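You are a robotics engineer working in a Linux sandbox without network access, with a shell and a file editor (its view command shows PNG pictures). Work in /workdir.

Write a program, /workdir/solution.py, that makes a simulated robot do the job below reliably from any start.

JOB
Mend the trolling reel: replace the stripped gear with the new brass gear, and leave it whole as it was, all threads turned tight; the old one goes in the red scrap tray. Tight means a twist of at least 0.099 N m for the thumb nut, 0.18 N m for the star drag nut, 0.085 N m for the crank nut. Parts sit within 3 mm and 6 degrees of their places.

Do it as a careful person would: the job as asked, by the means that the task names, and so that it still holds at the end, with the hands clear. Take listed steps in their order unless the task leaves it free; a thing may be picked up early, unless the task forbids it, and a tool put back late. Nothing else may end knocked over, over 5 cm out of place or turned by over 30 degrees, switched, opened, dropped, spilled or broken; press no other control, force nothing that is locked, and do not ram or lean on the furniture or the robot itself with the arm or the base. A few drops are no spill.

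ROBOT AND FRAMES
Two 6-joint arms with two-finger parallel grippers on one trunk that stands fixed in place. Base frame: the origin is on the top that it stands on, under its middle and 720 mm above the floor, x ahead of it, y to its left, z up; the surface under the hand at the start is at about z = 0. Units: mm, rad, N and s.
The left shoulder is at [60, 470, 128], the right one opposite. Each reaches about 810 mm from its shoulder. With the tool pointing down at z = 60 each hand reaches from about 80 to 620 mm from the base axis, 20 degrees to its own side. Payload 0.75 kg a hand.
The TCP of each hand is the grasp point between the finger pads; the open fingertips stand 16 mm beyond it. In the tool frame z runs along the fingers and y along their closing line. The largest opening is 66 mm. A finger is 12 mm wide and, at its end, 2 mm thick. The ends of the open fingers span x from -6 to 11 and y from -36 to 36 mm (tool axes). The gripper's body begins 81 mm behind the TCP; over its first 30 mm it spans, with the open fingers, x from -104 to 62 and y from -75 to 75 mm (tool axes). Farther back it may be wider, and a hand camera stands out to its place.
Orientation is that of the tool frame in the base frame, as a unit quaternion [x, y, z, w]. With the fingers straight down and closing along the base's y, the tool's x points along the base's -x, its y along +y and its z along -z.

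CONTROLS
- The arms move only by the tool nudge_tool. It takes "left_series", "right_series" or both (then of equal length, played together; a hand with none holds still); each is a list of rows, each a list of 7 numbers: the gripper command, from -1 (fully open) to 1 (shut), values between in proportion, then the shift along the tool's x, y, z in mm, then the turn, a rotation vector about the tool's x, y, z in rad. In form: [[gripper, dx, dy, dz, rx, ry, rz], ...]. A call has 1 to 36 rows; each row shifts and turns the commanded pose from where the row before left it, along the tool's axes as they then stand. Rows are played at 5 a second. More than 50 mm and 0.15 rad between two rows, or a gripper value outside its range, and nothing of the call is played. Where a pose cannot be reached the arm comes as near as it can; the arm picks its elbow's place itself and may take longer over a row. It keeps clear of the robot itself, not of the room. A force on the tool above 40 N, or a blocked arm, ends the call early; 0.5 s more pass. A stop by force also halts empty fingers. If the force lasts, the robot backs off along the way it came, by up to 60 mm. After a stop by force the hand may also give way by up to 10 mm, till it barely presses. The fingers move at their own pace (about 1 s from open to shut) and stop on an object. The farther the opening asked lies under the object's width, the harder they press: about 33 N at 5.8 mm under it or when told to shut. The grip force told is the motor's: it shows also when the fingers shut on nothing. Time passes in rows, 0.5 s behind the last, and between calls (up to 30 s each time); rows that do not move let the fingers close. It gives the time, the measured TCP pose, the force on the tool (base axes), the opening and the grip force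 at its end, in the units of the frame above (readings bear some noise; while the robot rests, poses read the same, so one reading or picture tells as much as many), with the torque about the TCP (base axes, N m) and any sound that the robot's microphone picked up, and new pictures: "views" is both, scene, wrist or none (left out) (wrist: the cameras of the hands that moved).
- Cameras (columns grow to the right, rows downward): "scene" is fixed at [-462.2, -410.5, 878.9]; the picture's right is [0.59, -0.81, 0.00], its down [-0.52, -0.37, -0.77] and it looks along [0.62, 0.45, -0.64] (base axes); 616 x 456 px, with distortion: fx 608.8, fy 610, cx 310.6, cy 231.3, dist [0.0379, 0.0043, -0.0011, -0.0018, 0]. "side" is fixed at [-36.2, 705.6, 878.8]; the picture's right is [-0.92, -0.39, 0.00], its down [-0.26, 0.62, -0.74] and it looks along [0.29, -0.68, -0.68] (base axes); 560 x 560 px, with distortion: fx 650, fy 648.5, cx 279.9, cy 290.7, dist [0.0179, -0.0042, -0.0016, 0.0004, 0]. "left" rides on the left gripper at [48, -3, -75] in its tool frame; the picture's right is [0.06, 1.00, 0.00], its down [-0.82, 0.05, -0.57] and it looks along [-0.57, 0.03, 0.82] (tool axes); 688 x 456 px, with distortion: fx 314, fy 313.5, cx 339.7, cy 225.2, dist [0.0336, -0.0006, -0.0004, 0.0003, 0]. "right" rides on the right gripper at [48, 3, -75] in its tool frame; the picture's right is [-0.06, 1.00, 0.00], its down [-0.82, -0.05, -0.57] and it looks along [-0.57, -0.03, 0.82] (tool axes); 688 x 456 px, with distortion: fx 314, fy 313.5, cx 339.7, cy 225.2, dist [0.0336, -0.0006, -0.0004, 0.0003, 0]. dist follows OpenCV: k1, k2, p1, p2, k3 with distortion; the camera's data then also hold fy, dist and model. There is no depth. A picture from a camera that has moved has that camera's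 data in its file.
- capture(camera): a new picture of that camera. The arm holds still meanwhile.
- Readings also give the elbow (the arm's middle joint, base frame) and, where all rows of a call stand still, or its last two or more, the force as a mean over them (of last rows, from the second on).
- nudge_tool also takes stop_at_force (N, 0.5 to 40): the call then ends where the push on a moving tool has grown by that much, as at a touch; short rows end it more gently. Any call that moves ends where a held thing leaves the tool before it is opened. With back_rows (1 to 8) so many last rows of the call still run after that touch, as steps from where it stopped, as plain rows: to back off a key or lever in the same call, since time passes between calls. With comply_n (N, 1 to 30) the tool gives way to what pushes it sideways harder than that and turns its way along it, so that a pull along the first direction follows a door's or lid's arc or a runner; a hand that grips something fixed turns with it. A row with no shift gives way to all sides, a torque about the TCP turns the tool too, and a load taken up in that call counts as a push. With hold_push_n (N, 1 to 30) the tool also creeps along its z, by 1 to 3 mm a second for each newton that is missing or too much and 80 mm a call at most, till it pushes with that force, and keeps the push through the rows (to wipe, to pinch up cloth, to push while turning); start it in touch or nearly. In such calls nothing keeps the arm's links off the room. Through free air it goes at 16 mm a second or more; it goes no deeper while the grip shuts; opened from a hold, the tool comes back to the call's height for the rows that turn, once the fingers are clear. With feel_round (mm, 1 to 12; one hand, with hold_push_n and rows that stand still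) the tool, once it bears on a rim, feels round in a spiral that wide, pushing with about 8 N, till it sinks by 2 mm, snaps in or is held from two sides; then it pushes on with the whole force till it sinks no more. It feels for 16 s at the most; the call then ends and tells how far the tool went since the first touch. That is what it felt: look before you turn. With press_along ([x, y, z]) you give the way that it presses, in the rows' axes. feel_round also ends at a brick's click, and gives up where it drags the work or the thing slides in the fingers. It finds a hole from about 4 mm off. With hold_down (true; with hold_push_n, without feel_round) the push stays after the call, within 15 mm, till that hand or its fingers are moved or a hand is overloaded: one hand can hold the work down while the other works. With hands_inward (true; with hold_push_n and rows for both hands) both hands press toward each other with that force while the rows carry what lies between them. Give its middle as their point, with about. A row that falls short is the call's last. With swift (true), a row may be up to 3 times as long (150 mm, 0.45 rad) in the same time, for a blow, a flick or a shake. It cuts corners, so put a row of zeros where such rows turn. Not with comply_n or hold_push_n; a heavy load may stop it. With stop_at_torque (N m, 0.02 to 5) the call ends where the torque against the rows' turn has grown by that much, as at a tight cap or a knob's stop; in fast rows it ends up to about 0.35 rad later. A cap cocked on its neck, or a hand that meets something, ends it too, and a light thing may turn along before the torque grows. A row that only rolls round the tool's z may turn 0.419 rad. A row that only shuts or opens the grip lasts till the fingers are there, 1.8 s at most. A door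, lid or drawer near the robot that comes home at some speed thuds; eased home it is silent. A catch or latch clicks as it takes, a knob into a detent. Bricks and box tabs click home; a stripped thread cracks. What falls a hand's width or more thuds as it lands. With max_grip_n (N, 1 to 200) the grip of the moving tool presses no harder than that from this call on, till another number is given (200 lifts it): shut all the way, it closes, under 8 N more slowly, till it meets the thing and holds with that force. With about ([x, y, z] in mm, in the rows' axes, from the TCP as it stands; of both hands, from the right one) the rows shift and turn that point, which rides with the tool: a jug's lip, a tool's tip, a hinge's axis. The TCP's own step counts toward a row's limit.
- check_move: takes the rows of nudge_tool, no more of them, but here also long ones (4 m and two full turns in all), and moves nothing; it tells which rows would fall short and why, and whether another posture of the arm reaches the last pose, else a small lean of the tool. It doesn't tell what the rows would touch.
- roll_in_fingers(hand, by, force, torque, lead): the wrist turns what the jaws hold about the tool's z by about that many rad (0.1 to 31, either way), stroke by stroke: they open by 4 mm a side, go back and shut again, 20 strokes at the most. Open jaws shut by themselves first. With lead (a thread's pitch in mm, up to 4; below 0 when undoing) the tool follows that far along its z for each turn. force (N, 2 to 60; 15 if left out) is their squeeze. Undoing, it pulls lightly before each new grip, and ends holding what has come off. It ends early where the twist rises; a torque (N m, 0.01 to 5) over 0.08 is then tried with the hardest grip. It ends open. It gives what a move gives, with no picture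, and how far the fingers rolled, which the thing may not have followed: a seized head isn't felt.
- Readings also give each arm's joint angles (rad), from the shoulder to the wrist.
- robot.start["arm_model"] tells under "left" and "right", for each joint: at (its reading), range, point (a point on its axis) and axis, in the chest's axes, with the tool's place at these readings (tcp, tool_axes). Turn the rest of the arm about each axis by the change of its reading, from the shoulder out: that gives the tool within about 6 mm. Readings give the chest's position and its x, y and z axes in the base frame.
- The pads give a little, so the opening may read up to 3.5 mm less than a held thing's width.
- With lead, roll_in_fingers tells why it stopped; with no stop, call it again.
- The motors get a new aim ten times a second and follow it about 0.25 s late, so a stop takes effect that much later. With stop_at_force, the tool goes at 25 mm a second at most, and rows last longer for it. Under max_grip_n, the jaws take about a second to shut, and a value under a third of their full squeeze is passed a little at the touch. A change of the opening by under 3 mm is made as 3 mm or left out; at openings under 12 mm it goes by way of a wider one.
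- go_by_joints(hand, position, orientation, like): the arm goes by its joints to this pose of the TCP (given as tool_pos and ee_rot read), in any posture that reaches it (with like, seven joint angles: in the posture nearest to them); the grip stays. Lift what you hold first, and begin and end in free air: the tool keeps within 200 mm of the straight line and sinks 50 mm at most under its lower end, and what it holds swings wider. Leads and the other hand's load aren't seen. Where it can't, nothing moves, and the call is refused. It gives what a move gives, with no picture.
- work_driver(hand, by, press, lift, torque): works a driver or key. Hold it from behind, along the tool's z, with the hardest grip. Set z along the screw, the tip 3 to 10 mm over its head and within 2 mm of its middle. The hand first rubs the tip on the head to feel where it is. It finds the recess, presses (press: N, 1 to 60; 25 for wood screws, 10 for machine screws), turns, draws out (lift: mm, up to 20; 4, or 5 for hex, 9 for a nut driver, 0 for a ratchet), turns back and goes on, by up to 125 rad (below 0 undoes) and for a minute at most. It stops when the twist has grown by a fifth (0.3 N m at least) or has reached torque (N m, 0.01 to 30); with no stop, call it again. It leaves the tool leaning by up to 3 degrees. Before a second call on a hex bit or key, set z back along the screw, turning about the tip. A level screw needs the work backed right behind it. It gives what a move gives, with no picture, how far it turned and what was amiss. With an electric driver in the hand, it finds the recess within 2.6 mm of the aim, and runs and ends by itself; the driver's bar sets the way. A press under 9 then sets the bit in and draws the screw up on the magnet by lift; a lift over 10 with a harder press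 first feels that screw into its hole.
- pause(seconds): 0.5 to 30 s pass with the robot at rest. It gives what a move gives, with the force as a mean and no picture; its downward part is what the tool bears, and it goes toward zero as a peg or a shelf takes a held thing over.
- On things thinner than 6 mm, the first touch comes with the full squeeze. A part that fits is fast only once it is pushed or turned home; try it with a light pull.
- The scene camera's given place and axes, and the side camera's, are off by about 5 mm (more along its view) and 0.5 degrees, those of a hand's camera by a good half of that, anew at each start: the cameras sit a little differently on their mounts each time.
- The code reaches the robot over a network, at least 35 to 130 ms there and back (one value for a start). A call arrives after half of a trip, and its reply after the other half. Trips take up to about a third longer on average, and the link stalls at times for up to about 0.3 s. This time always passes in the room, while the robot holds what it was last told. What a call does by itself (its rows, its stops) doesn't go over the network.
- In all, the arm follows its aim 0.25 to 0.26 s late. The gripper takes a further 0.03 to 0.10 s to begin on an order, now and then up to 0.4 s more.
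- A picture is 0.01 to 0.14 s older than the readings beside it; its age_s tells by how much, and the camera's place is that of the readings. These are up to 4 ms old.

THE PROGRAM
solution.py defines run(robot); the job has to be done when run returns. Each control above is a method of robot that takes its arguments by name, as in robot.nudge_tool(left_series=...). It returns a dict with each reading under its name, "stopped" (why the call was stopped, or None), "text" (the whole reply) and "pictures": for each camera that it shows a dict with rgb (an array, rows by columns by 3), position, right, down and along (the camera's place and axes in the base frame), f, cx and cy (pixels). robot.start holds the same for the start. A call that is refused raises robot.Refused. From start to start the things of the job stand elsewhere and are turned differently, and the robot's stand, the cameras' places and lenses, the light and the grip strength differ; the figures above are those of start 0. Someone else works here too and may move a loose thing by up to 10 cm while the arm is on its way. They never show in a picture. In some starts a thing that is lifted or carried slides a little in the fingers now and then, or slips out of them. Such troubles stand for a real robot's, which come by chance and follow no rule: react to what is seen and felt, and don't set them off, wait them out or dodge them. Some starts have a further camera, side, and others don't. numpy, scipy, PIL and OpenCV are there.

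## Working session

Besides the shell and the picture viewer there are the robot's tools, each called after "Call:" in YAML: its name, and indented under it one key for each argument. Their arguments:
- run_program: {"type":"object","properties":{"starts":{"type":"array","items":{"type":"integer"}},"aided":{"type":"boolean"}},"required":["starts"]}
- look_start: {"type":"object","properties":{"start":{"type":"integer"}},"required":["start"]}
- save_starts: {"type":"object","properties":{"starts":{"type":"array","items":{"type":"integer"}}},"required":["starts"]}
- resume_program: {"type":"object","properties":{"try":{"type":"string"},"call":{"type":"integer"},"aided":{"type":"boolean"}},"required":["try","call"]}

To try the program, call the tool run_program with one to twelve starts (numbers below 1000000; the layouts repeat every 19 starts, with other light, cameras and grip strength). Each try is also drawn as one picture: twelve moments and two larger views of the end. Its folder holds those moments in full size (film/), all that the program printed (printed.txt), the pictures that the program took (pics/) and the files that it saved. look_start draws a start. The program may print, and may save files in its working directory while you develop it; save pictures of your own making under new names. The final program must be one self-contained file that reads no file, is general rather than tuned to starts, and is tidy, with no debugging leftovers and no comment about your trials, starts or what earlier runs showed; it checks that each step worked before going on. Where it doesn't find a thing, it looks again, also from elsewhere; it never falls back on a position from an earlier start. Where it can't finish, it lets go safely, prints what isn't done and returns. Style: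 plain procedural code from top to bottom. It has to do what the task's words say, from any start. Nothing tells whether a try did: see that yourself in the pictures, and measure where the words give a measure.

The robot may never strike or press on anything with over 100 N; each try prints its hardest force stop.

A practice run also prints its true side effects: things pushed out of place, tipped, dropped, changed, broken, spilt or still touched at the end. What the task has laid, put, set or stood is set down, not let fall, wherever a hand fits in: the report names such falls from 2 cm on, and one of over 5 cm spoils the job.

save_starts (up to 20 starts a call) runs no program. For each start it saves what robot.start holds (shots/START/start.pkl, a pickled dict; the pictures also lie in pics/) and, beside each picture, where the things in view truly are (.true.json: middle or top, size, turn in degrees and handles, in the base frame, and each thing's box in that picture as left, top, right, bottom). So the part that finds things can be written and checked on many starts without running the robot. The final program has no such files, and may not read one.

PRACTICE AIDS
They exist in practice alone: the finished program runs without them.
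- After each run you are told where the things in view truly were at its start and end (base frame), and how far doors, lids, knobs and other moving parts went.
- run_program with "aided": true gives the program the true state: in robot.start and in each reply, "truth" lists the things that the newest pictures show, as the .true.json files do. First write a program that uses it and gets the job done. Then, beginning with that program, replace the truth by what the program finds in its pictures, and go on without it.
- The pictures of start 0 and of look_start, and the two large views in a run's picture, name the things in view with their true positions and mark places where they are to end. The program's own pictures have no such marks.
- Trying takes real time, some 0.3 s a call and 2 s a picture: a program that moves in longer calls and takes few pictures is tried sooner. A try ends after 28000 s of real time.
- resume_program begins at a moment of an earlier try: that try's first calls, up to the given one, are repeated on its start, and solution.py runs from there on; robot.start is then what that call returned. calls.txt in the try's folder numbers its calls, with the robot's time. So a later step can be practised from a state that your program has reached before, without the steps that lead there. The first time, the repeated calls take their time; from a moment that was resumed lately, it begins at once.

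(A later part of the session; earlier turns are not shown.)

```bash
cd /workdir; ls dev; wc -l dev/p*.py
```

```text
L.sh
ba.py
base0.py
dv.py
e1.py
e10.py
e11.py
e12.py
e13.py
e14.py
e15.py
e16.py
e17.py
e18.py
e19.py
e2.py
e20.py
e21.py
e22.py
e3.py
e4.py
e5.py
e6.py
e7.py
e8.py
e9.py
ed.py
held.py
m0.py
m1.py
m2.py
m3.py
m4.py
mk.sh
mont.py
moves.py
old
p10_geometry.py
p20_solids.py
p25_colours.py
p27_shapes.py
p30_vision.py
p32_search.py
p34_fingers.py
p40_arm.py
p42_motion.py
p44_look.py
p50_parts.py
p52_watch.py
p54_plan.py
p60_bench.py
p62_reel.py
p70_survey.py
p80_job.py
plot.py
rc.py
rcv.sh
rs.py
stats.py
t3.py
t_block.py
t_col.py
t_g2.py
t_gear.py
t_lean.py
t_loc.py
t_loc2.py
t_nut.py
t_park.py
t_room.py
t_sight.py
t_tray.py
undef.py
vo.py
vv.py
x_common.py
x_model.py
   54 dev/p10_geometry.py
   23 dev/p20_solids.py
   13 dev/p25_colours.py
   29 dev/p27_shapes.py
  235 dev/p30_vision.py
   58 dev/p32_search.py
   44 dev/p34_fingers.py
   46 dev/p40_arm.py
  280 dev/p42_motion.py
   41 dev/p44_look.py
   59 dev/p50_parts.py
  115 dev/p52_watch.py
   81 dev/p54_plan.py
   91 dev/p60_bench.py
  195 dev/p62_reel.py
  147 dev/p70_survey.py
  126 dev/p80_job.py
   13 dev/plot.py
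 1650 total
```

```bash
cd /workdir; cat dev/p54_plan.py dev/p60_bench.py
```

```text
# ---------------------------------------------------------------------------------------------
# Finding room for the hand and for the parts.
# ---------------------------------------------------------------------------------------------


def obstacles(job, without=None):
    """Points on all that is in a hand's way, spots that are kept for parts included."""
    kept = [piece for part in job["parts"] if "spot" in part and part is not without
            for piece in placed(part["shape"], part["spot"])]
    return rim_points(scenery(job, without) + kept)


def clearance(tool, opening, points):
    """How far sideways the hand stays from those points that are high enough to meet it."""
    x, y, z = carry(inverse(tool), points).T
    boxes = ((-17, 14, opening / 2 + 11, 24), (-35, 22, opening / 2 + 25, -1), (0, 72, 24, -57), (-104, 62, 75, -73))
    return min(np.maximum(np.maximum(back - x, x - front), abs(y) - side)[z < bottom].min(initial=100.0)
               for back, front, side, bottom in boxes)


def turned(pose, period):
    """The poses in which a part looks the same, the least turned first."""
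    return [pose @ frame(yaw=yaw) for yaw in sorted(wrap(np.arange(0, 360, period)), key=abs)]


def facing(arm, poses, grip, wanted):
    """That one of a part's poses for which the wrist's roll is nearest to a wanted one, and within its range."""
    rolls = np.array([roll_for(arm, pose @ grip) for pose in poses])
    return poses[np.argmin(abs(rolls - wanted) + 10 * (abs(rolls) > ROLL_LIMIT + 0.03))]


def reaches(arm, place):
    """Whether a hand that points down can work at a place, with room to rise from it."""
    return ceiling(arm, place) > (120 if place[2] < 50 else TRAVEL_HEIGHT - 10)


def roomiest(arm, part, poses, grips, points):
    """Those of a part's poses on the bench in which the hand can take these grips, with their merits, the best first."""
    options = []
    for pose in poses:
        turn = max(abs(roll_for(arm, pose @ grip)) for grip in grips)
        if turn < ROLL_LIMIT:
            room = min(clearance(pose @ grip, part["opening"], points) for grip in grips)
            options.append((min(22.0, room) - 2 * turn, pose))
    return sorted(options, key=lambda option: -option[0])


def bare_bench(views, pose, radius):
    """Whether the bench is seen bare, in one view or another, all round a place."""
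    grid = pixel_grid((-radius, -radius), (radius + 1,) * 2, radius / 4)
    spots = carry(pose, np.dstack([grid, np.zeros(grid.shape[:2])]))
    looks = [look_up(view, pixels_of(view, carry(inverse(view["pose"]), spots))) for view in views]
    return np.max([likeness(view, rgb, "bench") * seen > 0.4 for view, (rgb, seen) in zip(views, looks)], 0).mean() > 0.94


def free_spot(arm, job, part, shared=False):
    """A pose on the bench for a part, near the reel, with room for its present grip and its usual one. The patch
    that both arms reach is kept for parts that they are to share."""
    points, rim, options = obstacles(job, part), rim_points(part["shape"]), []
    grips = [part["grip"]] if np.allclose(part["grip"], part["grips"][0]) else [part["grip"], part["grips"][0]]
    low, high = rim[:, :2].min(0), rim[:, :2].max(0)
    for spot in pixel_grid((0, -480), (391, 481), 15).reshape(-1, 2):
        from_reel = length(spot - job["reel"][:2, 3])
        both = all(reaches(other, (*spot, 0)) for other in job["arms"].values())
        if (from_reel > 380 or shared > both or not reaches(arm, (*spot, 0))
                or length(spot - arm["chain"]["points"][0, :2]) < 200):
            continue
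        near = points[np.hypot(*(points[:, :2] - spot).T) < 170 + 4 * max(map(lean_of, grips))]
        for merit, pose in roomiest(arm, part, turned(frame((*spot, 0)), 30), grips, near)[:3]:
            local = carry(inverse(pose), near)[:, :2]
            room = np.maximum(low - local, local - high).max(1).min(initial=100.0)
            if room > 12 and merit > 0:
                cramped = max(0.0, 30 + high[0] - spot[0]) + max(0.0, 170 - length(spot))
                options.append((merit + 0.7 * min(room, 35) - 0.04 * from_reel - 0.3 * cramped - 25 * both, pose))
    for _, pose in sorted(options, key=lambda option: -option[0]):
        if (bare_bench(job["views"], pose @ frame((*(low + high) / 2, 0)), (high - low).min() / 2 + 12)
                and all(in_reach(arm, pose @ grip) for grip in grips)):
            return pose
    raise RuntimeError(f"there is no room on the bench for the {part['name']}")


# ---------------------------------------------------------------------------------------------
# Taking parts from the bench and setting them down.
# ---------------------------------------------------------------------------------------------


def over(part, tool, gap):
    """A gripping pose, raised till the fingertips are a gap above the part."""
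    return raised(tool, rim_points(part["shape"])[:, 2].max() - (part["grip"] @ FINGERTIPS)[2, 3] + gap)


def close_on(arm, part, force):
    set_grip(arm, 0, force)
    if abs(arm["width"] - part["width"]) > 2.5:
        raise RuntimeError(f"the fingers did not close on the {part['name']}")


def take_hold(arm, part):
    """Note that the fingers have a part; what they grip is midway between them."""
    part["gripped"] = inverse(tool_pose(arm)) @ part["pose"]
    part["gripped"][1, 3] -= (part["gripped"] @ part["grip"] @ FINGERTIPS)[1, 3]
    part["place"], part["held"], arm["load"] = arm["hand"], part["gripped"], part


def let_go(arm, part, place):
    ease(arm)
    part["pose"] = frame(pose_held(arm)[:3, 3], yaw_of(pose_held(arm)))
    part["place"], arm["load"] = place, None
    set_grip(arm, part["opening"])


def best_grip(arm, job, part, pose):
    """Choose a part's grip, and that one of the poses in which it looks like a given one for which the hand has the
    most room. Next to a tall thing the hand leans away from it."""
    points = obstacles(job, part)
    for lean, grip in [(lean, leaning(grip, lean)) for lean in (0, 0.3, -0.3, 0.5, -0.5, 0.7, -0.7) for grip in part["grips"]]:
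        options = roomiest(arm, part, turned(pose, max(10, part["period"])), [grip], points)
        options.sort(key=lambda option: 0.04 * abs(wrap(yaw_of(option[1]) - yaw_of(pose))) - option[0])
        for merit, option in options if lean_of(grip) < 50 else ():
            if merit > (-6 if lean_of(grip) > 1 else -12) and in_reach(arm, option @ grip):
                part["grip"], part["cramped"] = grip, lean != 0
                return option
    raise RuntimeError(f"the {arm['hand']} hand has no room for the {part['name']}")


def confirm(arm, job, part, reach):
    """Measure anew a part that stands under the hand."""
    if not sight(look(arm, job), job, part, part["pose"][:3, 3], reach, 18, 0.22):
        part["place"] = "lost"
        raise RuntimeError(f"the {part['name']} does not stand where it should")


def pick_up(arm, job, part):
    part["pose"] = best_grip(arm, job, part, part["pose"])
    set_grip(arm, min(FULL_OPENING, part["opening"] + 16))
    travel(arm, over(part, part["pose"] @ part["grip"], 45))
    confirm(arm, job, part, 15)
    settle(arm, over(part, part["pose"] @ part["grip"], 8), 1.0, 2.0)
    confirm(arm, job, part, 8)
    set_grip(arm, part["opening"])
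    if carry(part["grip"], finger_corners(0, 1))[:, 2].min() < 2:
        settle(arm, raised(part["pose"] @ part["grip"], 5), 0.6)
        touch_down(arm, part["pose"] @ part["grip"])
    else:
        settle(arm, part["pose"] @ part["grip"], 0.6)
    close_on(arm, part, 40)
    take_hold(arm, part)
    move(arm, raised(tool_pose(arm), 25), 8)


def set_down(arm, job, part, pose, place):
    """Stand the held part at a pose, feeling for what it stands on."""
    travel(arm, raised(pose @ inverse(part["held"]), 45))
    inspect_held(arm, job, part)
    goal = pose @ inverse(part["held"])
    settle(arm, raised(goal, 8), 1.5)
    touch_down(arm, goal)
    let_go(arm, part, place)
    part["pose"][2, 3] = np.clip(part["pose"][2, 3], pose[2, 3] - 1, pose[2, 3] + 1)
    move(arm, over(part, tool_pose(arm), 20), 6)
    part.update(part["rests"][part["tumbles"]])
    confirm(arm, job, part, 15)


def turn_over(part):
    """Take a held part as one that is a tumble nearer to upright, with the hand leaning the other way."""
    rest = part["rests"][part["tumbles"] - 1]
    tip = part["stance"] @ inverse(rest["stance"])
    held = part["held"] @ tip
    part.update(rest, grip=inverse(tip) @ part["grip"], held=held, gripped=held, width=part["width"])
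```

```bash
cd /workdir; cat dev/p10_geometry.py dev/p20_solids.py dev/p25_colours.py dev/p27_shapes.py dev/p50_parts.py dev/p52_watch.py
```

```text
import cv2
import numpy as np
from scipy.spatial.transform import Rotation

# ---------------------------------------------------------------------------------------------
# Poses: 4 x 4 matrices in mm. Angles are in degrees unless a name or a comment says rad.
# ---------------------------------------------------------------------------------------------


def frame(position=(0, 0, 0), yaw=0.0, axes=None):
    pose = np.eye(4)
    pose[:3, :3] = Rotation.from_euler("z", yaw, degrees=True).as_matrix() if axes is None else axes
    pose[:3, 3] = position
    return pose


def inverse(pose):
    return frame(-pose[:3, :3].T @ pose[:3, 3], axes=pose[:3, :3].T)


def carry(pose, points):
    return np.asarray(points, float) @ pose[:3, :3].T + pose[:3, 3]


def twist(six):
    """The pose for a shift (mm) and a rotation vector (rad)."""
    return frame(six[:3], axes=Rotation.from_rotvec(six[3:]).as_matrix())


def untwist(pose):
    return np.r_[pose[:3, 3], Rotation.from_matrix(pose[:3, :3]).as_rotvec()]


def yaw_of(pose):
    return float(np.degrees(np.arctan2(pose[1, 0], pose[0, 0])))


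def lean_of(pose):
    return float(np.degrees(np.arccos(min(1.0, abs(pose[2, 2])))))


def wrap(angle, period=360.0):
    return (angle + period / 2) % period - period / 2


def spread(shift, turn):
    """Standard deviations of a pose: mm and degrees, one number or three of each."""
    return np.r_[np.ones(3) * shift, np.radians(np.ones(3) * turn)]


def length(vector):
    return float(np.linalg.norm(vector))


# ---------------------------------------------------------------------------------------------
# Shapes: each thing is a list of solids. A solid is a unit cone or box under an affine map,
# with a colour and the edges worth looking for (t: top rim, b: bottom rim, s: sides).
# ---------------------------------------------------------------------------------------------


def solid(is_round, half_x, half_y, low, high, colour, edges, at=(0, 0), yaw=0.0, taper=1.0):
    place = frame((at[0], at[1], low), yaw) @ np.diag([half_x, half_y, high - low, 1.0])
    return {"round": is_round, "place": place, "taper": taper, "colour": colour, "edges": edges}


def disc(radius, low, high, colour, edges="", at=(0, 0), top=None):
    return solid(True, radius, radius, low, high, colour, edges, at, taper=(top or radius) / radius)


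def block(half_x, half_y, low, high, colour, edges="", at=(0, 0)):
    return solid(False, half_x, half_y, low, high, colour, edges, at)


def placed(shape, pose):
    return [{**piece, "place": pose @ piece["place"]} for piece in shape]


# Ranges of log red/green, log blue/green and log brightness, each against the bench.
COLOURS = {"wood": ((0.27, 0.37), (-0.26, -0.14), (-0.8, -0.05)),
           "brown": ((0.21, 0.33), (-0.24, -0.08), (-1.4, -0.5)),
           "red": ((0.7, 1.7), (0.0, 0.22), (-1.5, 0.05)),
           "blue": ((-0.55, -0.15), (0.45, 0.9), (-1.2, 0.2)),
           "gold": ((0.26, 0.43), (-0.95, -0.42), (-1.1, 0.35)),
           "black": ((0.06, 0.18), (0.03, 0.16), (-2.2, -0.75)),
           "steel": ((0.08, 0.16), (0.08, 0.17), (-0.7, 0.7)),
           "paper": ((0.12, 0.19), (0.02, 0.08), (-0.35, 0.45)),
           "bench": ((-0.03, 0.03), (-0.03, 0.03), (-0.9, 0.4))}
VIVID = ("wood", "brown", "red", "blue", "gold", "black")


# The reel's frame is on the bench under the shaft, with x toward the reel's middle. A part's is at its foot.
SIDES = (-1, 1)
REEL = [block(59.7, 74.1, 0, 12.5, "wood", "t", (20, 0)),
        *[block(24.9, 7.4, 12.5, 30.6, "wood", "tb", (20, 50 * y)) for y in SIDES],
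        *[disc(3.1, 12.5, 16.7, "shiny", "tb", (20 + 50 * x, 64.6 * y)) for x in SIDES for y in SIDES],
        *[disc(2.4, 30.6, 33.8, "shiny", "tb", (20 + 14 * x, 50 * y)) for x in SIDES for y in SIDES],
        disc(41.9, 12.5, 84, "shiny", "t", (20, 0)), disc(4.5, 84, 96, "pin", "", (20, 0)),
        block(3, 36, 45, 60, "shiny", "", (73, 0)), block(6, 11, 45, 60, "shiny", "", (66, 0)),
        disc(4.9, 84, 137, "pin", "s"), block(3, 4.4, 137, 144, "pin"), disc(2.8, 144, 153, "pin", "s"),
        disc(2.8, 153, 154, "pin", "ts", top=1.7),
        *[disc(2.3, 84, 112.4, "pin", "s", (28, 31 * y)) for y in SIDES],
        *[disc(2.3, 112.4, 113, "pin", "t", (28, 31 * y), 1.35) for y in SIDES]]
COVER = [disc(41.7, 18, 20, "red", "t", (20, 0)), disc(41.7, 0, 18, "shiny", "", (20, 0)),
         disc(14.65, 20, 32, "red", "tb"), disc(6.15, 32, 32.05, "hole", "t"),
         *[disc(3.35, 20, 20.05, "hole", "t", (28, 31 * y)) for y in SIDES]]
THUMB_NUT = [disc(7.8, 0, 16.8, "shiny"), disc(7.8, 16.8, 18.2, "shiny", top=6.7), disc(6.7, 18.2, 18.3, "steel", "t")]
STAR = [*[solid(True, 12.7, 6.1, 6.4, 14, "gold", "tb", carry(frame(yaw=72 * k), (-14, 0, 0)), 72 * k) for k in range(5)],
        disc(9, 0, 6.4, "gold"), disc(5.5, 14, 14.05, "hole", "t")]
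CRANK = [disc(10, 0, 7.9, "shiny"), disc(10, 7.9, 8, "steel", "t"), block(7, 51.7, 2, 6, "steel", "t"),
         *[disc(8.7, 6, 29, "black", "s", (0, 43.9 * y)) for y in SIDES],
         *[disc(8.7, 29, 33, "black", "tbs", (0, 43.9 * y), 6.4) for y in SIDES]]
CRANK_NUT = [disc(8.85, 0, 13, "blue", "bs"), disc(8.85, 13, 15, "blue", "tbs", top=7.15)]
TRAY_FLOOR = 4
TRAY = [block(51.1, 38.1, 0, TRAY_FLOOR, "red"), *[block(1.7, 41.5, 0, 26, "red", "t", (52.8 * x, 0)) for x in SIDES],
        *[block(51.1, 1.7, 0, 26, "red", "t", (0, 39.8 * y)) for y in SIDES]]
LEAFLET = [block(6.7, 210, 0, 26.5 * (k + 0.5), "paper", "", (13.4 * (k + 0.5), 0)) for k in range(10)]
POST = [disc(46, 0, 50, "shiny"), disc(32, 50, 400, "shiny", "", (-8, 0))]


# ---------------------------------------------------------------------------------------------
# The parts.
# ---------------------------------------------------------------------------------------------

UPRIGHT = np.eye(4)
ON_ITS_SIDE = twist([0, 0, 9.8, 0, np.radians(93), 0])
ON_ITS_RIM = twist([-6, 0, 14.8, 0, np.pi / 2, 0])
UPSIDE_DOWN = twist([0, 0, 16, 0, np.pi, 0])


def make_rest(shape, grips, width, opening, period, stance=UPRIGHT):
    """A way for a part to rest. grips: poses of the tool on it, the usual one first. width: what the fingers read
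    on it. period: the turn by which it looks the same. stance: how it is tipped over."""
    return {"shape": shape, "grips": grips, "grip": grips[0], "width": width, "opening": opening, "period": period,
            "round": period < 10, "stance": stance}


def gear_rests(colour):
    upright = [disc(14.3, 0, 12, colour, "t"), disc(8.8, 12, 16, colour, "t"), disc(5.8, 16, 16.05, "hole", "t")]
    on_rim = placed([disc(14.6, 0, 12, colour, "tb"), disc(8.8, 12, 16, colour, "ts")], ON_ITS_RIM)
    upside_down = [disc(8.8, 0, 4, colour), disc(14.3, 4, 16, colour, "t"), disc(4.8, 16, 16.05, "hole", "t")]
    return [make_rest(upright, [tips_at((2, 0, 4), 0)], 29.4, 44, 5),
            make_rest(on_rim, [leaning(tips_at((2, 0, 10.6), 0), 0.78), leaning(tips_at((-0.8, 0, 13.5), 180), -0.84)],
                      29.4, 44, 360, ON_ITS_RIM),
            make_rest(upside_down, [leaning(tips_at((-1.2, 0, 6.2), 0), 0.73)], 29.4, 44, 5, UPSIDE_DOWN)]


def crank_rests():
    knobs = [leaning(tips_at((x, 43.9 * y, z), yaw), lean)
             for x, z, yaw, lean in ((20, 3.5, 0, 0.70), (16, 9, 180, -0.82)) for y in SIDES]
    return [make_rest(CRANK, [tips_at((0, 3, 1), 90)], 18.7, 34, 180),
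            make_rest(placed(CRANK, ON_ITS_SIDE), knobs, 16.5, 32, 360, ON_ITS_SIDE)]


def make_part(name, seat, clear, *rests, **more):
    """seat: its place and yaw on the reel. clear: the height of the tip of its pin. gate: the height at which the
    pin begins to guide it closely. Each of its rests is one tumble further from upright. A nut has a pitch, the
    height at which its thread takes, and the twist (N m) to tighten it to."""
    rests = [rest | {"tumbles": count} for count, rest in enumerate(rests)]
    return {"name": name, "seat": frame(seat[:3], seat[3]), "clear": clear, "gate": clear, "pitch": 0, "rests": rests,
            "seat_period": rests[0]["period"], "place": "reel", "pose": None, **rests[0], **more}


def make_parts():
    """The parts in the order of taking them off, and the tray."""
    boss = [frame(yaw=turn) @ tips_at((0, 3, 22.5), 90) for turn in (0, 180, 45, -45, 135, -135, 90, -90)]
    return [make_part("crank nut", (0, 0, 145, 0), 154, make_rest(CRANK_NUT, [tips_at((0, 0, 5), 0)], 16.6, 28, 5),
                      pitch=1.0, thread=151.3, twist=0.15),
            make_part("crank", (0, 0, 137, 0), 154, *crank_rests(), gate=144),
            make_part("star drag nut", (0, 0, 116, 90), 154, make_rest(STAR, [tips_at((-1.5, 0, 8.5), 0)], 50.7, 64, 72),
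                      pitch=1.0, thread=123.3, twist=0.25, gate=144),
            *[make_part("thumb nut", (28, 31 * y, 104, 0), 113, make_rest(THUMB_NUT, [tips_at((0, 0, 6.5), 0)], 14.6, 25, 5),
                        pitch=0.8, thread=109.0, twist=0.16) for y in SIDES],
            make_part("side cover", (0, 0, 84, 0), 154, make_rest(COVER, boss, 29.1, 44, 360), gate=114),
            make_part("old gear", (0, 0, 84, 0), 154, *gear_rests("brown"), seat_period=180),
            make_part("new gear", (0, 0, 84, 0), 154, *gear_rests("gold"), seat_period=180, gate=144, place="lost"),
            make_part("scrap tray", (0, 0, 0, 0), 0, make_rest(TRAY, [tips_at((0, 0, 0), 0)], 0, 0, 180), place="lost")]


# ---------------------------------------------------------------------------------------------
# Keeping track. The job's record holds the arms, the poses of the reel and the leaflet, and the
# parts. A part's place is the reel, the bench, the tray, a hand (left or right), or lost.
# ---------------------------------------------------------------------------------------------


def solids_of(job, places, without=None):
    return [piece for part in job["parts"] if part["place"] in places and part is not without
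            for piece in placed(part["shape"], part["pose"])]


def scenery(job, without=None):
    fixtures = placed(REEL, job["reel"]) + POST + placed(LEAFLET, job["leaflet"])
    return fixtures + solids_of(job, ("reel", "bench", "tray"), without)


def pose_held(arm):
    return tool_pose(arm) @ arm["load"]["held"]


def calibrate_on_reel(arm, job, view, without=None):
    """Calibrate on the reel and the parts on it, but for one that is being worked on."""
    landmarks = placed(REEL, job["reel"]) + solids_of(job, ("reel",), without)
    others = solids_of(job, ("bench", "tray", arm["hand"]))
    if without and without["place"] == "reel":
        others += placed(without["shape"], without["pose"])
    return calibrate(arm, view, landmarks, others, frame(carry(job["reel"], (20, 0, 110))))


def look(arm, job, without=None):
    """A new view from a hand. Only over the reel does enough of it show to calibrate on."""
    view = hand_view(arm)
    if arm["load"]:
        arm["load"]["pose"] = pose_held(arm)
    if length(tips_of(arm)[:2] - carry(job["reel"], (20, 0, 0))[:2]) < 70:
        calibrate_on_reel(arm, job, view, without)
    return view


def fit_part(view, job, part, pose, pivot, shift, turn):
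    """Refine a guess at a part's pose, which is good to a shift and a turn about a pivot. Returns the share of its
    edges that the view has, and the pose."""
    sigma = spread(shift, (0.2, 0.2, 0.01) if part["round"] else turn)
    others = scenery(job, part) + solids_of(job, job["arms"], part)
    fit = fit_solids(view, placed(part["shape"], pose), others, pivot, sigma)
    return fit["share"] * min(1.0, fit["matched"] / 20), fit["motion"] @ pose


def yaws_of(part, within):
    """The yaws to try for a part that may have turned by so much."""
    half = 0 if part["round"] else min(within, part["period"] / 2)
    return yaw_of(part["pose"]) + np.arange(-(half // 6), half // 6 + 1) * 6.0


def same_outline(part, pose, yaws):
    """The poses that colour can't tell from a given one: the cover is one red disc, wherever its boss lies."""
    if part["shape"] is not COVER:
        return [pose]
    middle = frame(part["shape"][0]["place"][:3, 3] * (1, 1, 0))
    return [frame((pose @ middle)[:3, 3], yaw) @ inverse(middle) for yaw in yaws[::2]]


def sight(view, job, part, middle, reach, within, least=0.45):
    """Look for a part within reach of a point. If more than a least share of its edges shows, its pose is noted and
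    that share returned, else 0. A close match of a round part's colours counts for some edges."""
    step, yaws = max(1.0, length(view["pose"][:3, 3] - middle) / 150), yaws_of(part, within)
    known = [other["pose"][:2, 3] for other in job["parts"][:-1] if other is not part and other["place"] == "bench"]
    best, found = least, None
    for match, guess in locate([view], part["shape"], middle, reach, yaws, step, 4):
        if match > 0.4 and all(length(guess[:2, 3] - place) > 12 for place in known):
            fits = [fit_part(view, job, part, start, start, (3, 3, 0.1), (0.2, 0.2, 6))
                    for start in same_outline(part, guess, yaws)]
            for share, pose in fits + [(match - 0.52, guess)] * part["round"]:
                if share > best:
                    best, found = share, frame(pose[:3, 3], yaw_of(pose))
    if found is None:
        return 0.0
    part["pose"] = found
    return best


def identify(view, job, part, middle, reach):
    """sight, for a part that may have tumbled: its rest is noted too. In doubt it is upright."""
    guesses = [part | rest for rest in part["rests"]]
    merits = [(sight(view, job, guess, middle, reach, 180) or -1.0) + 0.2 * (not guess["tumbles"]) for guess in guesses]
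    if max(merits) > 0:
        part.update(guesses[np.argmax(merits)])
    return max(merits) > 0


def on_axis(job, part, height, yaw):
    """A part's pose on its pin."""
    return frame((*(job["reel"] @ part["seat"])[:2, 3], height), yaw)


def sight_on_pin(view, job, part, heights):
    """Look for a part at these heights on its pin. If it shows, its pose is noted."""
    match, guess = max((locate([view], part["shape"], on_axis(job, part, height, 0)[:3, 3], 0, yaws_of(part, 36), 1.0)[0]
                        for height in heights), key=lambda option: option[0])
    share, pose = fit_part(view, job, part, guess, guess, (0.3, 0.3, 2), (0.3, 0.3, 6))
    if match + share > 0.85:
        part["pose"] = on_axis(job, part, pose[2, 3], yaw_of(pose))
    return match + share > 0.85


def inspect_held(arm, job, part):
    """Measure how a part lies in the fingers. False if it doesn't show near where they gripped it."""
    view = look(arm, job)
    share, pose = fit_part(view, job, part, tool_pose(arm) @ part["gripped"], tool_pose(arm) @ FINGERTIPS,
                           (2, 0.5, 0.1 if part["round"] else 1.5), (0.5, 1.5, 3))
    if share > 0.3:
        part["held"] = inverse(tool_pose(arm)) @ pose
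    return share > 0.15
```

```bash
cd /workdir; cat dev/p70_survey.py dev/p80_job.py
```

```text
# ---------------------------------------------------------------------------------------------
# Getting to know the scene and the arms.
# ---------------------------------------------------------------------------------------------


def side_of(arm):
    return 1 if arm["hand"] == "left" else -1


def withdraw(arm):
    """Take a hand up and out to its own side."""
    here = tool_pose(arm)
    move(arm, raised(here, max(0.0, 340 - here[2, 3])))
    move(arm, tips_at((270, 440 * side_of(arm), 325), 0), lowest=340)


def lookout(arm, job, offset, height, yaw):
    """A pose over a place beside the reel; the offset's y and the yaw are mirrored to the arm's own side."""
    place = job["reel"][:2, 3] + (offset[0], offset[1] * side_of(arm))
    return tips_at((*place, height), -yaw * side_of(arm))


def whole_reel(job):
    """The reel with the parts that are on it, in its own frame."""
    return REEL + [piece for part in job["parts"] if part["place"] == "reel"
                   for piece in placed(part["shape"], part["seat"])]


def find_reel(job):
    match, job["reel"] = locate(job["views"], whole_reel(job), (150, 0, 0), (200, 350), np.arange(-180, 180, 15), 4)[0]
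    if match < 0.22:
        raise RuntimeError("the reel is not in sight")
    for part in job["parts"]:
        part["pose"] = job["reel"] @ part["seat"]


def get_bearings(arm, job):
    """Find a hand's camera on its mount, and calibrate the arm on the reel. Returns the views taken."""
    set_grip(arm, FULL_OPENING)
    for offset, yaw in (((60, 150), 60), ((20, 200), 90), ((100, 220), 30)):
        move(arm, lookout(arm, job, offset, 290, yaw))
        play(arm, [arm["command"]], views="wrist")
        picture = arm["reply"]["pictures"][arm["hand"]]
        arm["bench"] = make_view(picture)["bench"]
        arm["mount"] = find_mount(picture, forward(arm["chain"], arm["joints"])[0], arm["width"])
        if arm["mount"] is not None:
            break
    else:
        raise RuntimeError(f"the {arm['hand']} camera does not show the fingers")
    views, pivot = [], frame(carry(job["reel"], (20, 0, 60)))
    for offset, height, yaw in (((30, 130), 220, 80), ((0, 200), 230, 120), ((110, 190), 220, 150), ((70, 120), 200, 20)):
        if not in_reach(arm, lookout(arm, job, offset, height, yaw)):
            continue
        move(arm, lookout(arm, job, offset, height, yaw))
        for _ in range(0 if views else 2):
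            view = hand_view(arm)
            yaws = yaw_of(job["reel"]) + np.arange(-15, 16, 5)
            seen = locate([view], whole_reel(job), job["reel"][:3, 3], 70, yaws, 2.5)[0][1]
            correct(arm, view, pivot, seen @ inverse(job["reel"]), np.diag(spread((3, 3, 12), (4, 4, 2)) ** 2))
        view = hand_view(arm)
        views += [view] * calibrate_on_reel(arm, job, view)
    if len(views) < 2:
        raise RuntimeError(f"the {arm['hand']} camera does not show the reel")
    return views


def switch_to(job, hand):
    """Make one hand the working one, with the other out of its way. Returns its arm."""
    arm = job["arms"][hand]
    if job["arm"] is not arm:
        withdraw(job["arm"])
        job["arm"] = arm
    if not arm.get("knows_reel"):
        job["views"] += get_bearings(arm, job)
        arm["knows_reel"] = True
    return arm


def watch_posts(arm, job, places, height):
    """Poses from which a hand's camera sees places on the bench, each with its place; the nearer to the first place,
    the sooner."""
    points, shoulder, posts = obstacles(job), arm["chain"]["points"][0, :2], []
    for place in places:
        for turn in (0, 70, -70):
            yaw = np.degrees(np.arctan2(*(place - shoulder)[::-1])) + turn
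            spot = carry(frame((*place, 0), yaw), (-20, 0, 0))
            pose = tips_at((*spot[:2], min(height, ceiling(arm, spot)) - 16), yaw)
            if (ceiling(arm, spot) > 120 and length(spot[:2] - shoulder) > 160
                    and clearance(pose, FULL_OPENING, points) > 15):
                posts.append((length(place - places[0]) + abs(turn), pose, np.r_[place, 0]))
    return [post[1:] for post in sorted(posts, key=lambda post: post[0])]


def spot_from(arm, job, part, posts, reach):
    """Go from one watch post to the next till a part is identified. False if it never is."""
    for pose, middle in posts:
        if in_reach(arm, pose):
            travel(arm, pose)
            if identify(look(arm, job), job, part, middle, reach):
                return True
    return False


def search(job, part):
    """Look for a thing: on its pin if it was last near that, then on the bench, from more and more sides. One that
    can tumble is then looked at from close by."""
    arm, last, seat = job["arm"], part["pose"][:3, 3].copy(), job["reel"] @ part["seat"]
    part.update(part["rests"][0], place="lost")
    set_grip(arm, FULL_OPENING)
    if length(last[:2] - seat[:2, 3]) < 40 and last[2] > 60:
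        travel(arm, at_travel_height(facing(arm, turned(seat, 90), part["grip"], 0.0) @ part["grip"]))
        if sight_on_pin(look(arm, job), job, part, np.arange(seat[2, 3], part["clear"] + 2, 2)):
            part["place"] = "reel"
            return
    places = [last[:2], *pixel_grid((50, -390), (291, 391), 120).reshape(-1, 2)]
    if not spot_from(arm, job, part, watch_posts(arm, job, places, TRAVEL_HEIGHT)[:16], 200):
        raise RuntimeError(f"the {part['name']} is nowhere to be seen")
    if len(part["rests"]) > 1:
        spot_from(arm, job, part, watch_posts(arm, job, [part["pose"][:2, 3]], 95), 25)
    part["place"] = "bench"


def survey(job):
    """Find the reel, the leaflet, the tray and the new gear, get to know the right arm, and keep a spot on the
    bench for each part that is to come off, the largest first."""
    pictures = job["arm"]["robot"].start["pictures"]
    job["views"] = [make_view(pictures[name]) for name in ("scene", "side") if name in pictures]
    fixed = len(job["views"])
    find_reel(job)
    arm = switch_to(job, "right")
    arm["friction"] = wrist_friction(arm)
    foot = LEAFLET[:2] + [block(23, 230, -1, 0, "bench", "", (3, 0))]
    job["leaflet"] = locate(job["views"], foot, (330, -100, 0), (200, 250), np.arange(-40, 41, 2.5), 5)[0][1]
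    gear, tray = job["parts"][-2:]
    tray["pose"] = locate(job["views"], TRAY, (150, 0, 0), (200, 400), np.arange(0, 180, 10), 4)[0][1]
    gear["pose"] = locate(job["views"], gear["shape"], (150, 0, 0), (200, 400), [0], 3)[0][1]
    for part in (tray, gear):
        if any(sight(view, job, part, np.array([150, 0, 0]), (200, 400), 90) for view in job["views"][:fixed - 1:-1]):
            part["place"] = "bench"
        elif part is tray and not reaches(arm, tray["pose"][:3, 3]):
            part["place"] = "bench"
        else:
            search(job, part)
    for part in sorted(job["parts"][:6], key=lambda part: -np.ptp(rim_points(part["shape"])[:, :2], axis=0).prod()):
        part["spot"] = free_spot(arm, job, part)


# ---------------------------------------------------------------------------------------------
# The steps of the job. Each starts from wherever its part is, so it can be tried again.
# ---------------------------------------------------------------------------------------------


def pick_up_squarely(arm, job, part):
    """Pick a part up in its proper grip. One that is cramped is first put in a free spot, one that has tumbled is
    turned back step by step."""
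    for _ in range(6):
        pick_up(arm, job, part)
        if not part["cramped"] and not part["tumbles"]:
            return
        if not part["cramped"]:
            turn_over(part)
        set_down(arm, job, part, free_spot(arm, job, part), "bench")
        search(job, part)
    raise RuntimeError(f"the {part['name']} can't be gripped squarely")


def fetch(job, part, hand):
    """Get a part into a hand; what that hand doesn't reach, the other one first puts where both do."""
    if not reaches(job["arms"][hand], part["pose"][:3, 3]):
        other = switch_to(job, "left" if hand == "right" else "right")
        spot = free_spot(other, job, part, shared=True)
        (take_off if part["place"] == "reel" else pick_up_squarely)(other, job, part)
        set_down(other, job, part, spot, "bench")
    arm = switch_to(job, hand)
    (take_off if part["place"] == "reel" else pick_up_squarely)(arm, job, part)
    return arm


def park(job, part):
    if part["place"] == "reel":
        spot = free_spot(job["arms"]["right"], job, part)
        set_down(fetch(job, part, "right"), job, part, spot, "bench")
    del part["spot"]


def in_tray(job, part):
    x, y, _ = carry(inverse(job["parts"][-1]["pose"]), part["pose"][:3, 3])
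    return abs(x) < 42 and abs(y) < 29


def scrap(job, part):
    tray = job["parts"][-1]
    arm = switch_to(job, "right" if reaches(job["arms"]["right"], tray["pose"][:3, 3]) else "left")
    search(job, tray)
    if in_tray(job, part):
        return
    fetch(job, part, arm["hand"])
    travel(arm, raised(best_grip(arm, job, part, tray["pose"]) @ inverse(part["held"]), 110))
    confirm(arm, job, tray, 25)
    set_down(arm, job, part, best_grip(arm, job, part, raised(tray["pose"], TRAY_FLOOR)), "tray")
    search(job, tray)
    if not in_tray(job, part):
        raise RuntimeError(f"the {part['name']} is not in the tray")


def refit(job, part):
    arm = job["arms"]["right"]
    on_thread = part["place"] == "reel" and part["pitch"] and part["pose"][2, 3] < part["thread"] + 1
    if on_thread:
        come_to(switch_to(job, "right"), job, part, -ROLL_LIMIT)
    else:
        put_on(fetch(job, part, "right"), job, part)
    if part["pitch"]:
        screw_down(arm, job, part)
    check_seated(arm, job, part)


def free_hand(job):
    """Empty the working hand without letting anything fall, and raise it."""
    arm = job["arm"]
    part = arm["load"]
    ease(arm)
    if part:
        pose = pose_held(arm)
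        on_pin = length(pose[:2, 3] - (job["reel"] @ part["seat"])[:2, 3]) < 12 and pose[2, 3] < part["clear"] + 4
        if on_pin and not comes_away(arm):
            let_go(arm, part, "lost")
        else:
            if on_pin:
                draw_off(arm, job, part)
            set_down(arm, job, part, free_spot(arm, job, part), "bench")
    set_grip(arm, min(FULL_OPENING, max(arm["width"] + 10, 25)))
    move(arm, at_travel_height(tool_pose(arm)), 10)


def persist(job, step, part):
    """Do a step. After a trouble, free the hand, find the part anew and try again."""
    for attempt in range(8):
        try:
            if attempt:
                free_hand(job)
            if part["place"] not in ("reel", "bench"):
                search(job, part)
            step(job, part)
            return
        except RuntimeError as trouble:
            print(f"Trouble: {trouble}.")
            if job["arm"]["load"] is None and part["place"] != "lost":
                if part["place"] in job["arms"]:
                    part["pose"] = tool_pose(job["arm"]) @ part["held"]
                part["place"] = "lost"
    raise RuntimeError(f"giving up on the {part['name']}")


def run(robot):
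    arms = {hand: make_arm(robot, hand) for hand in ("left", "right")}
    job = {"arms": arms, "arm": arms["left"], "parts": make_parts()}
    *covering, old_gear, new_gear, _ = job["parts"]
    steps = ([(park, part) for part in covering] + [(scrap, old_gear)]
             + [(refit, part) for part in [new_gear, *covering[::-1]]])
    try:
        survey(job)
        while steps:
            persist(job, *steps[0])
            steps.pop(0)
        print("The reel is mended, and the old gear is in the scrap tray.")
    except (RuntimeError, robot.Refused) as trouble:
        print(f"Stopped: {trouble}. Not done: " + ", ".join(f"{step.__name__} {part['name']}" for step, part in steps))
    try:
        free_hand(job)
        withdraw(job["arm"])
    except (RuntimeError, robot.Refused) as trouble:
        print(f"The hand is not clear: {trouble}.")
```

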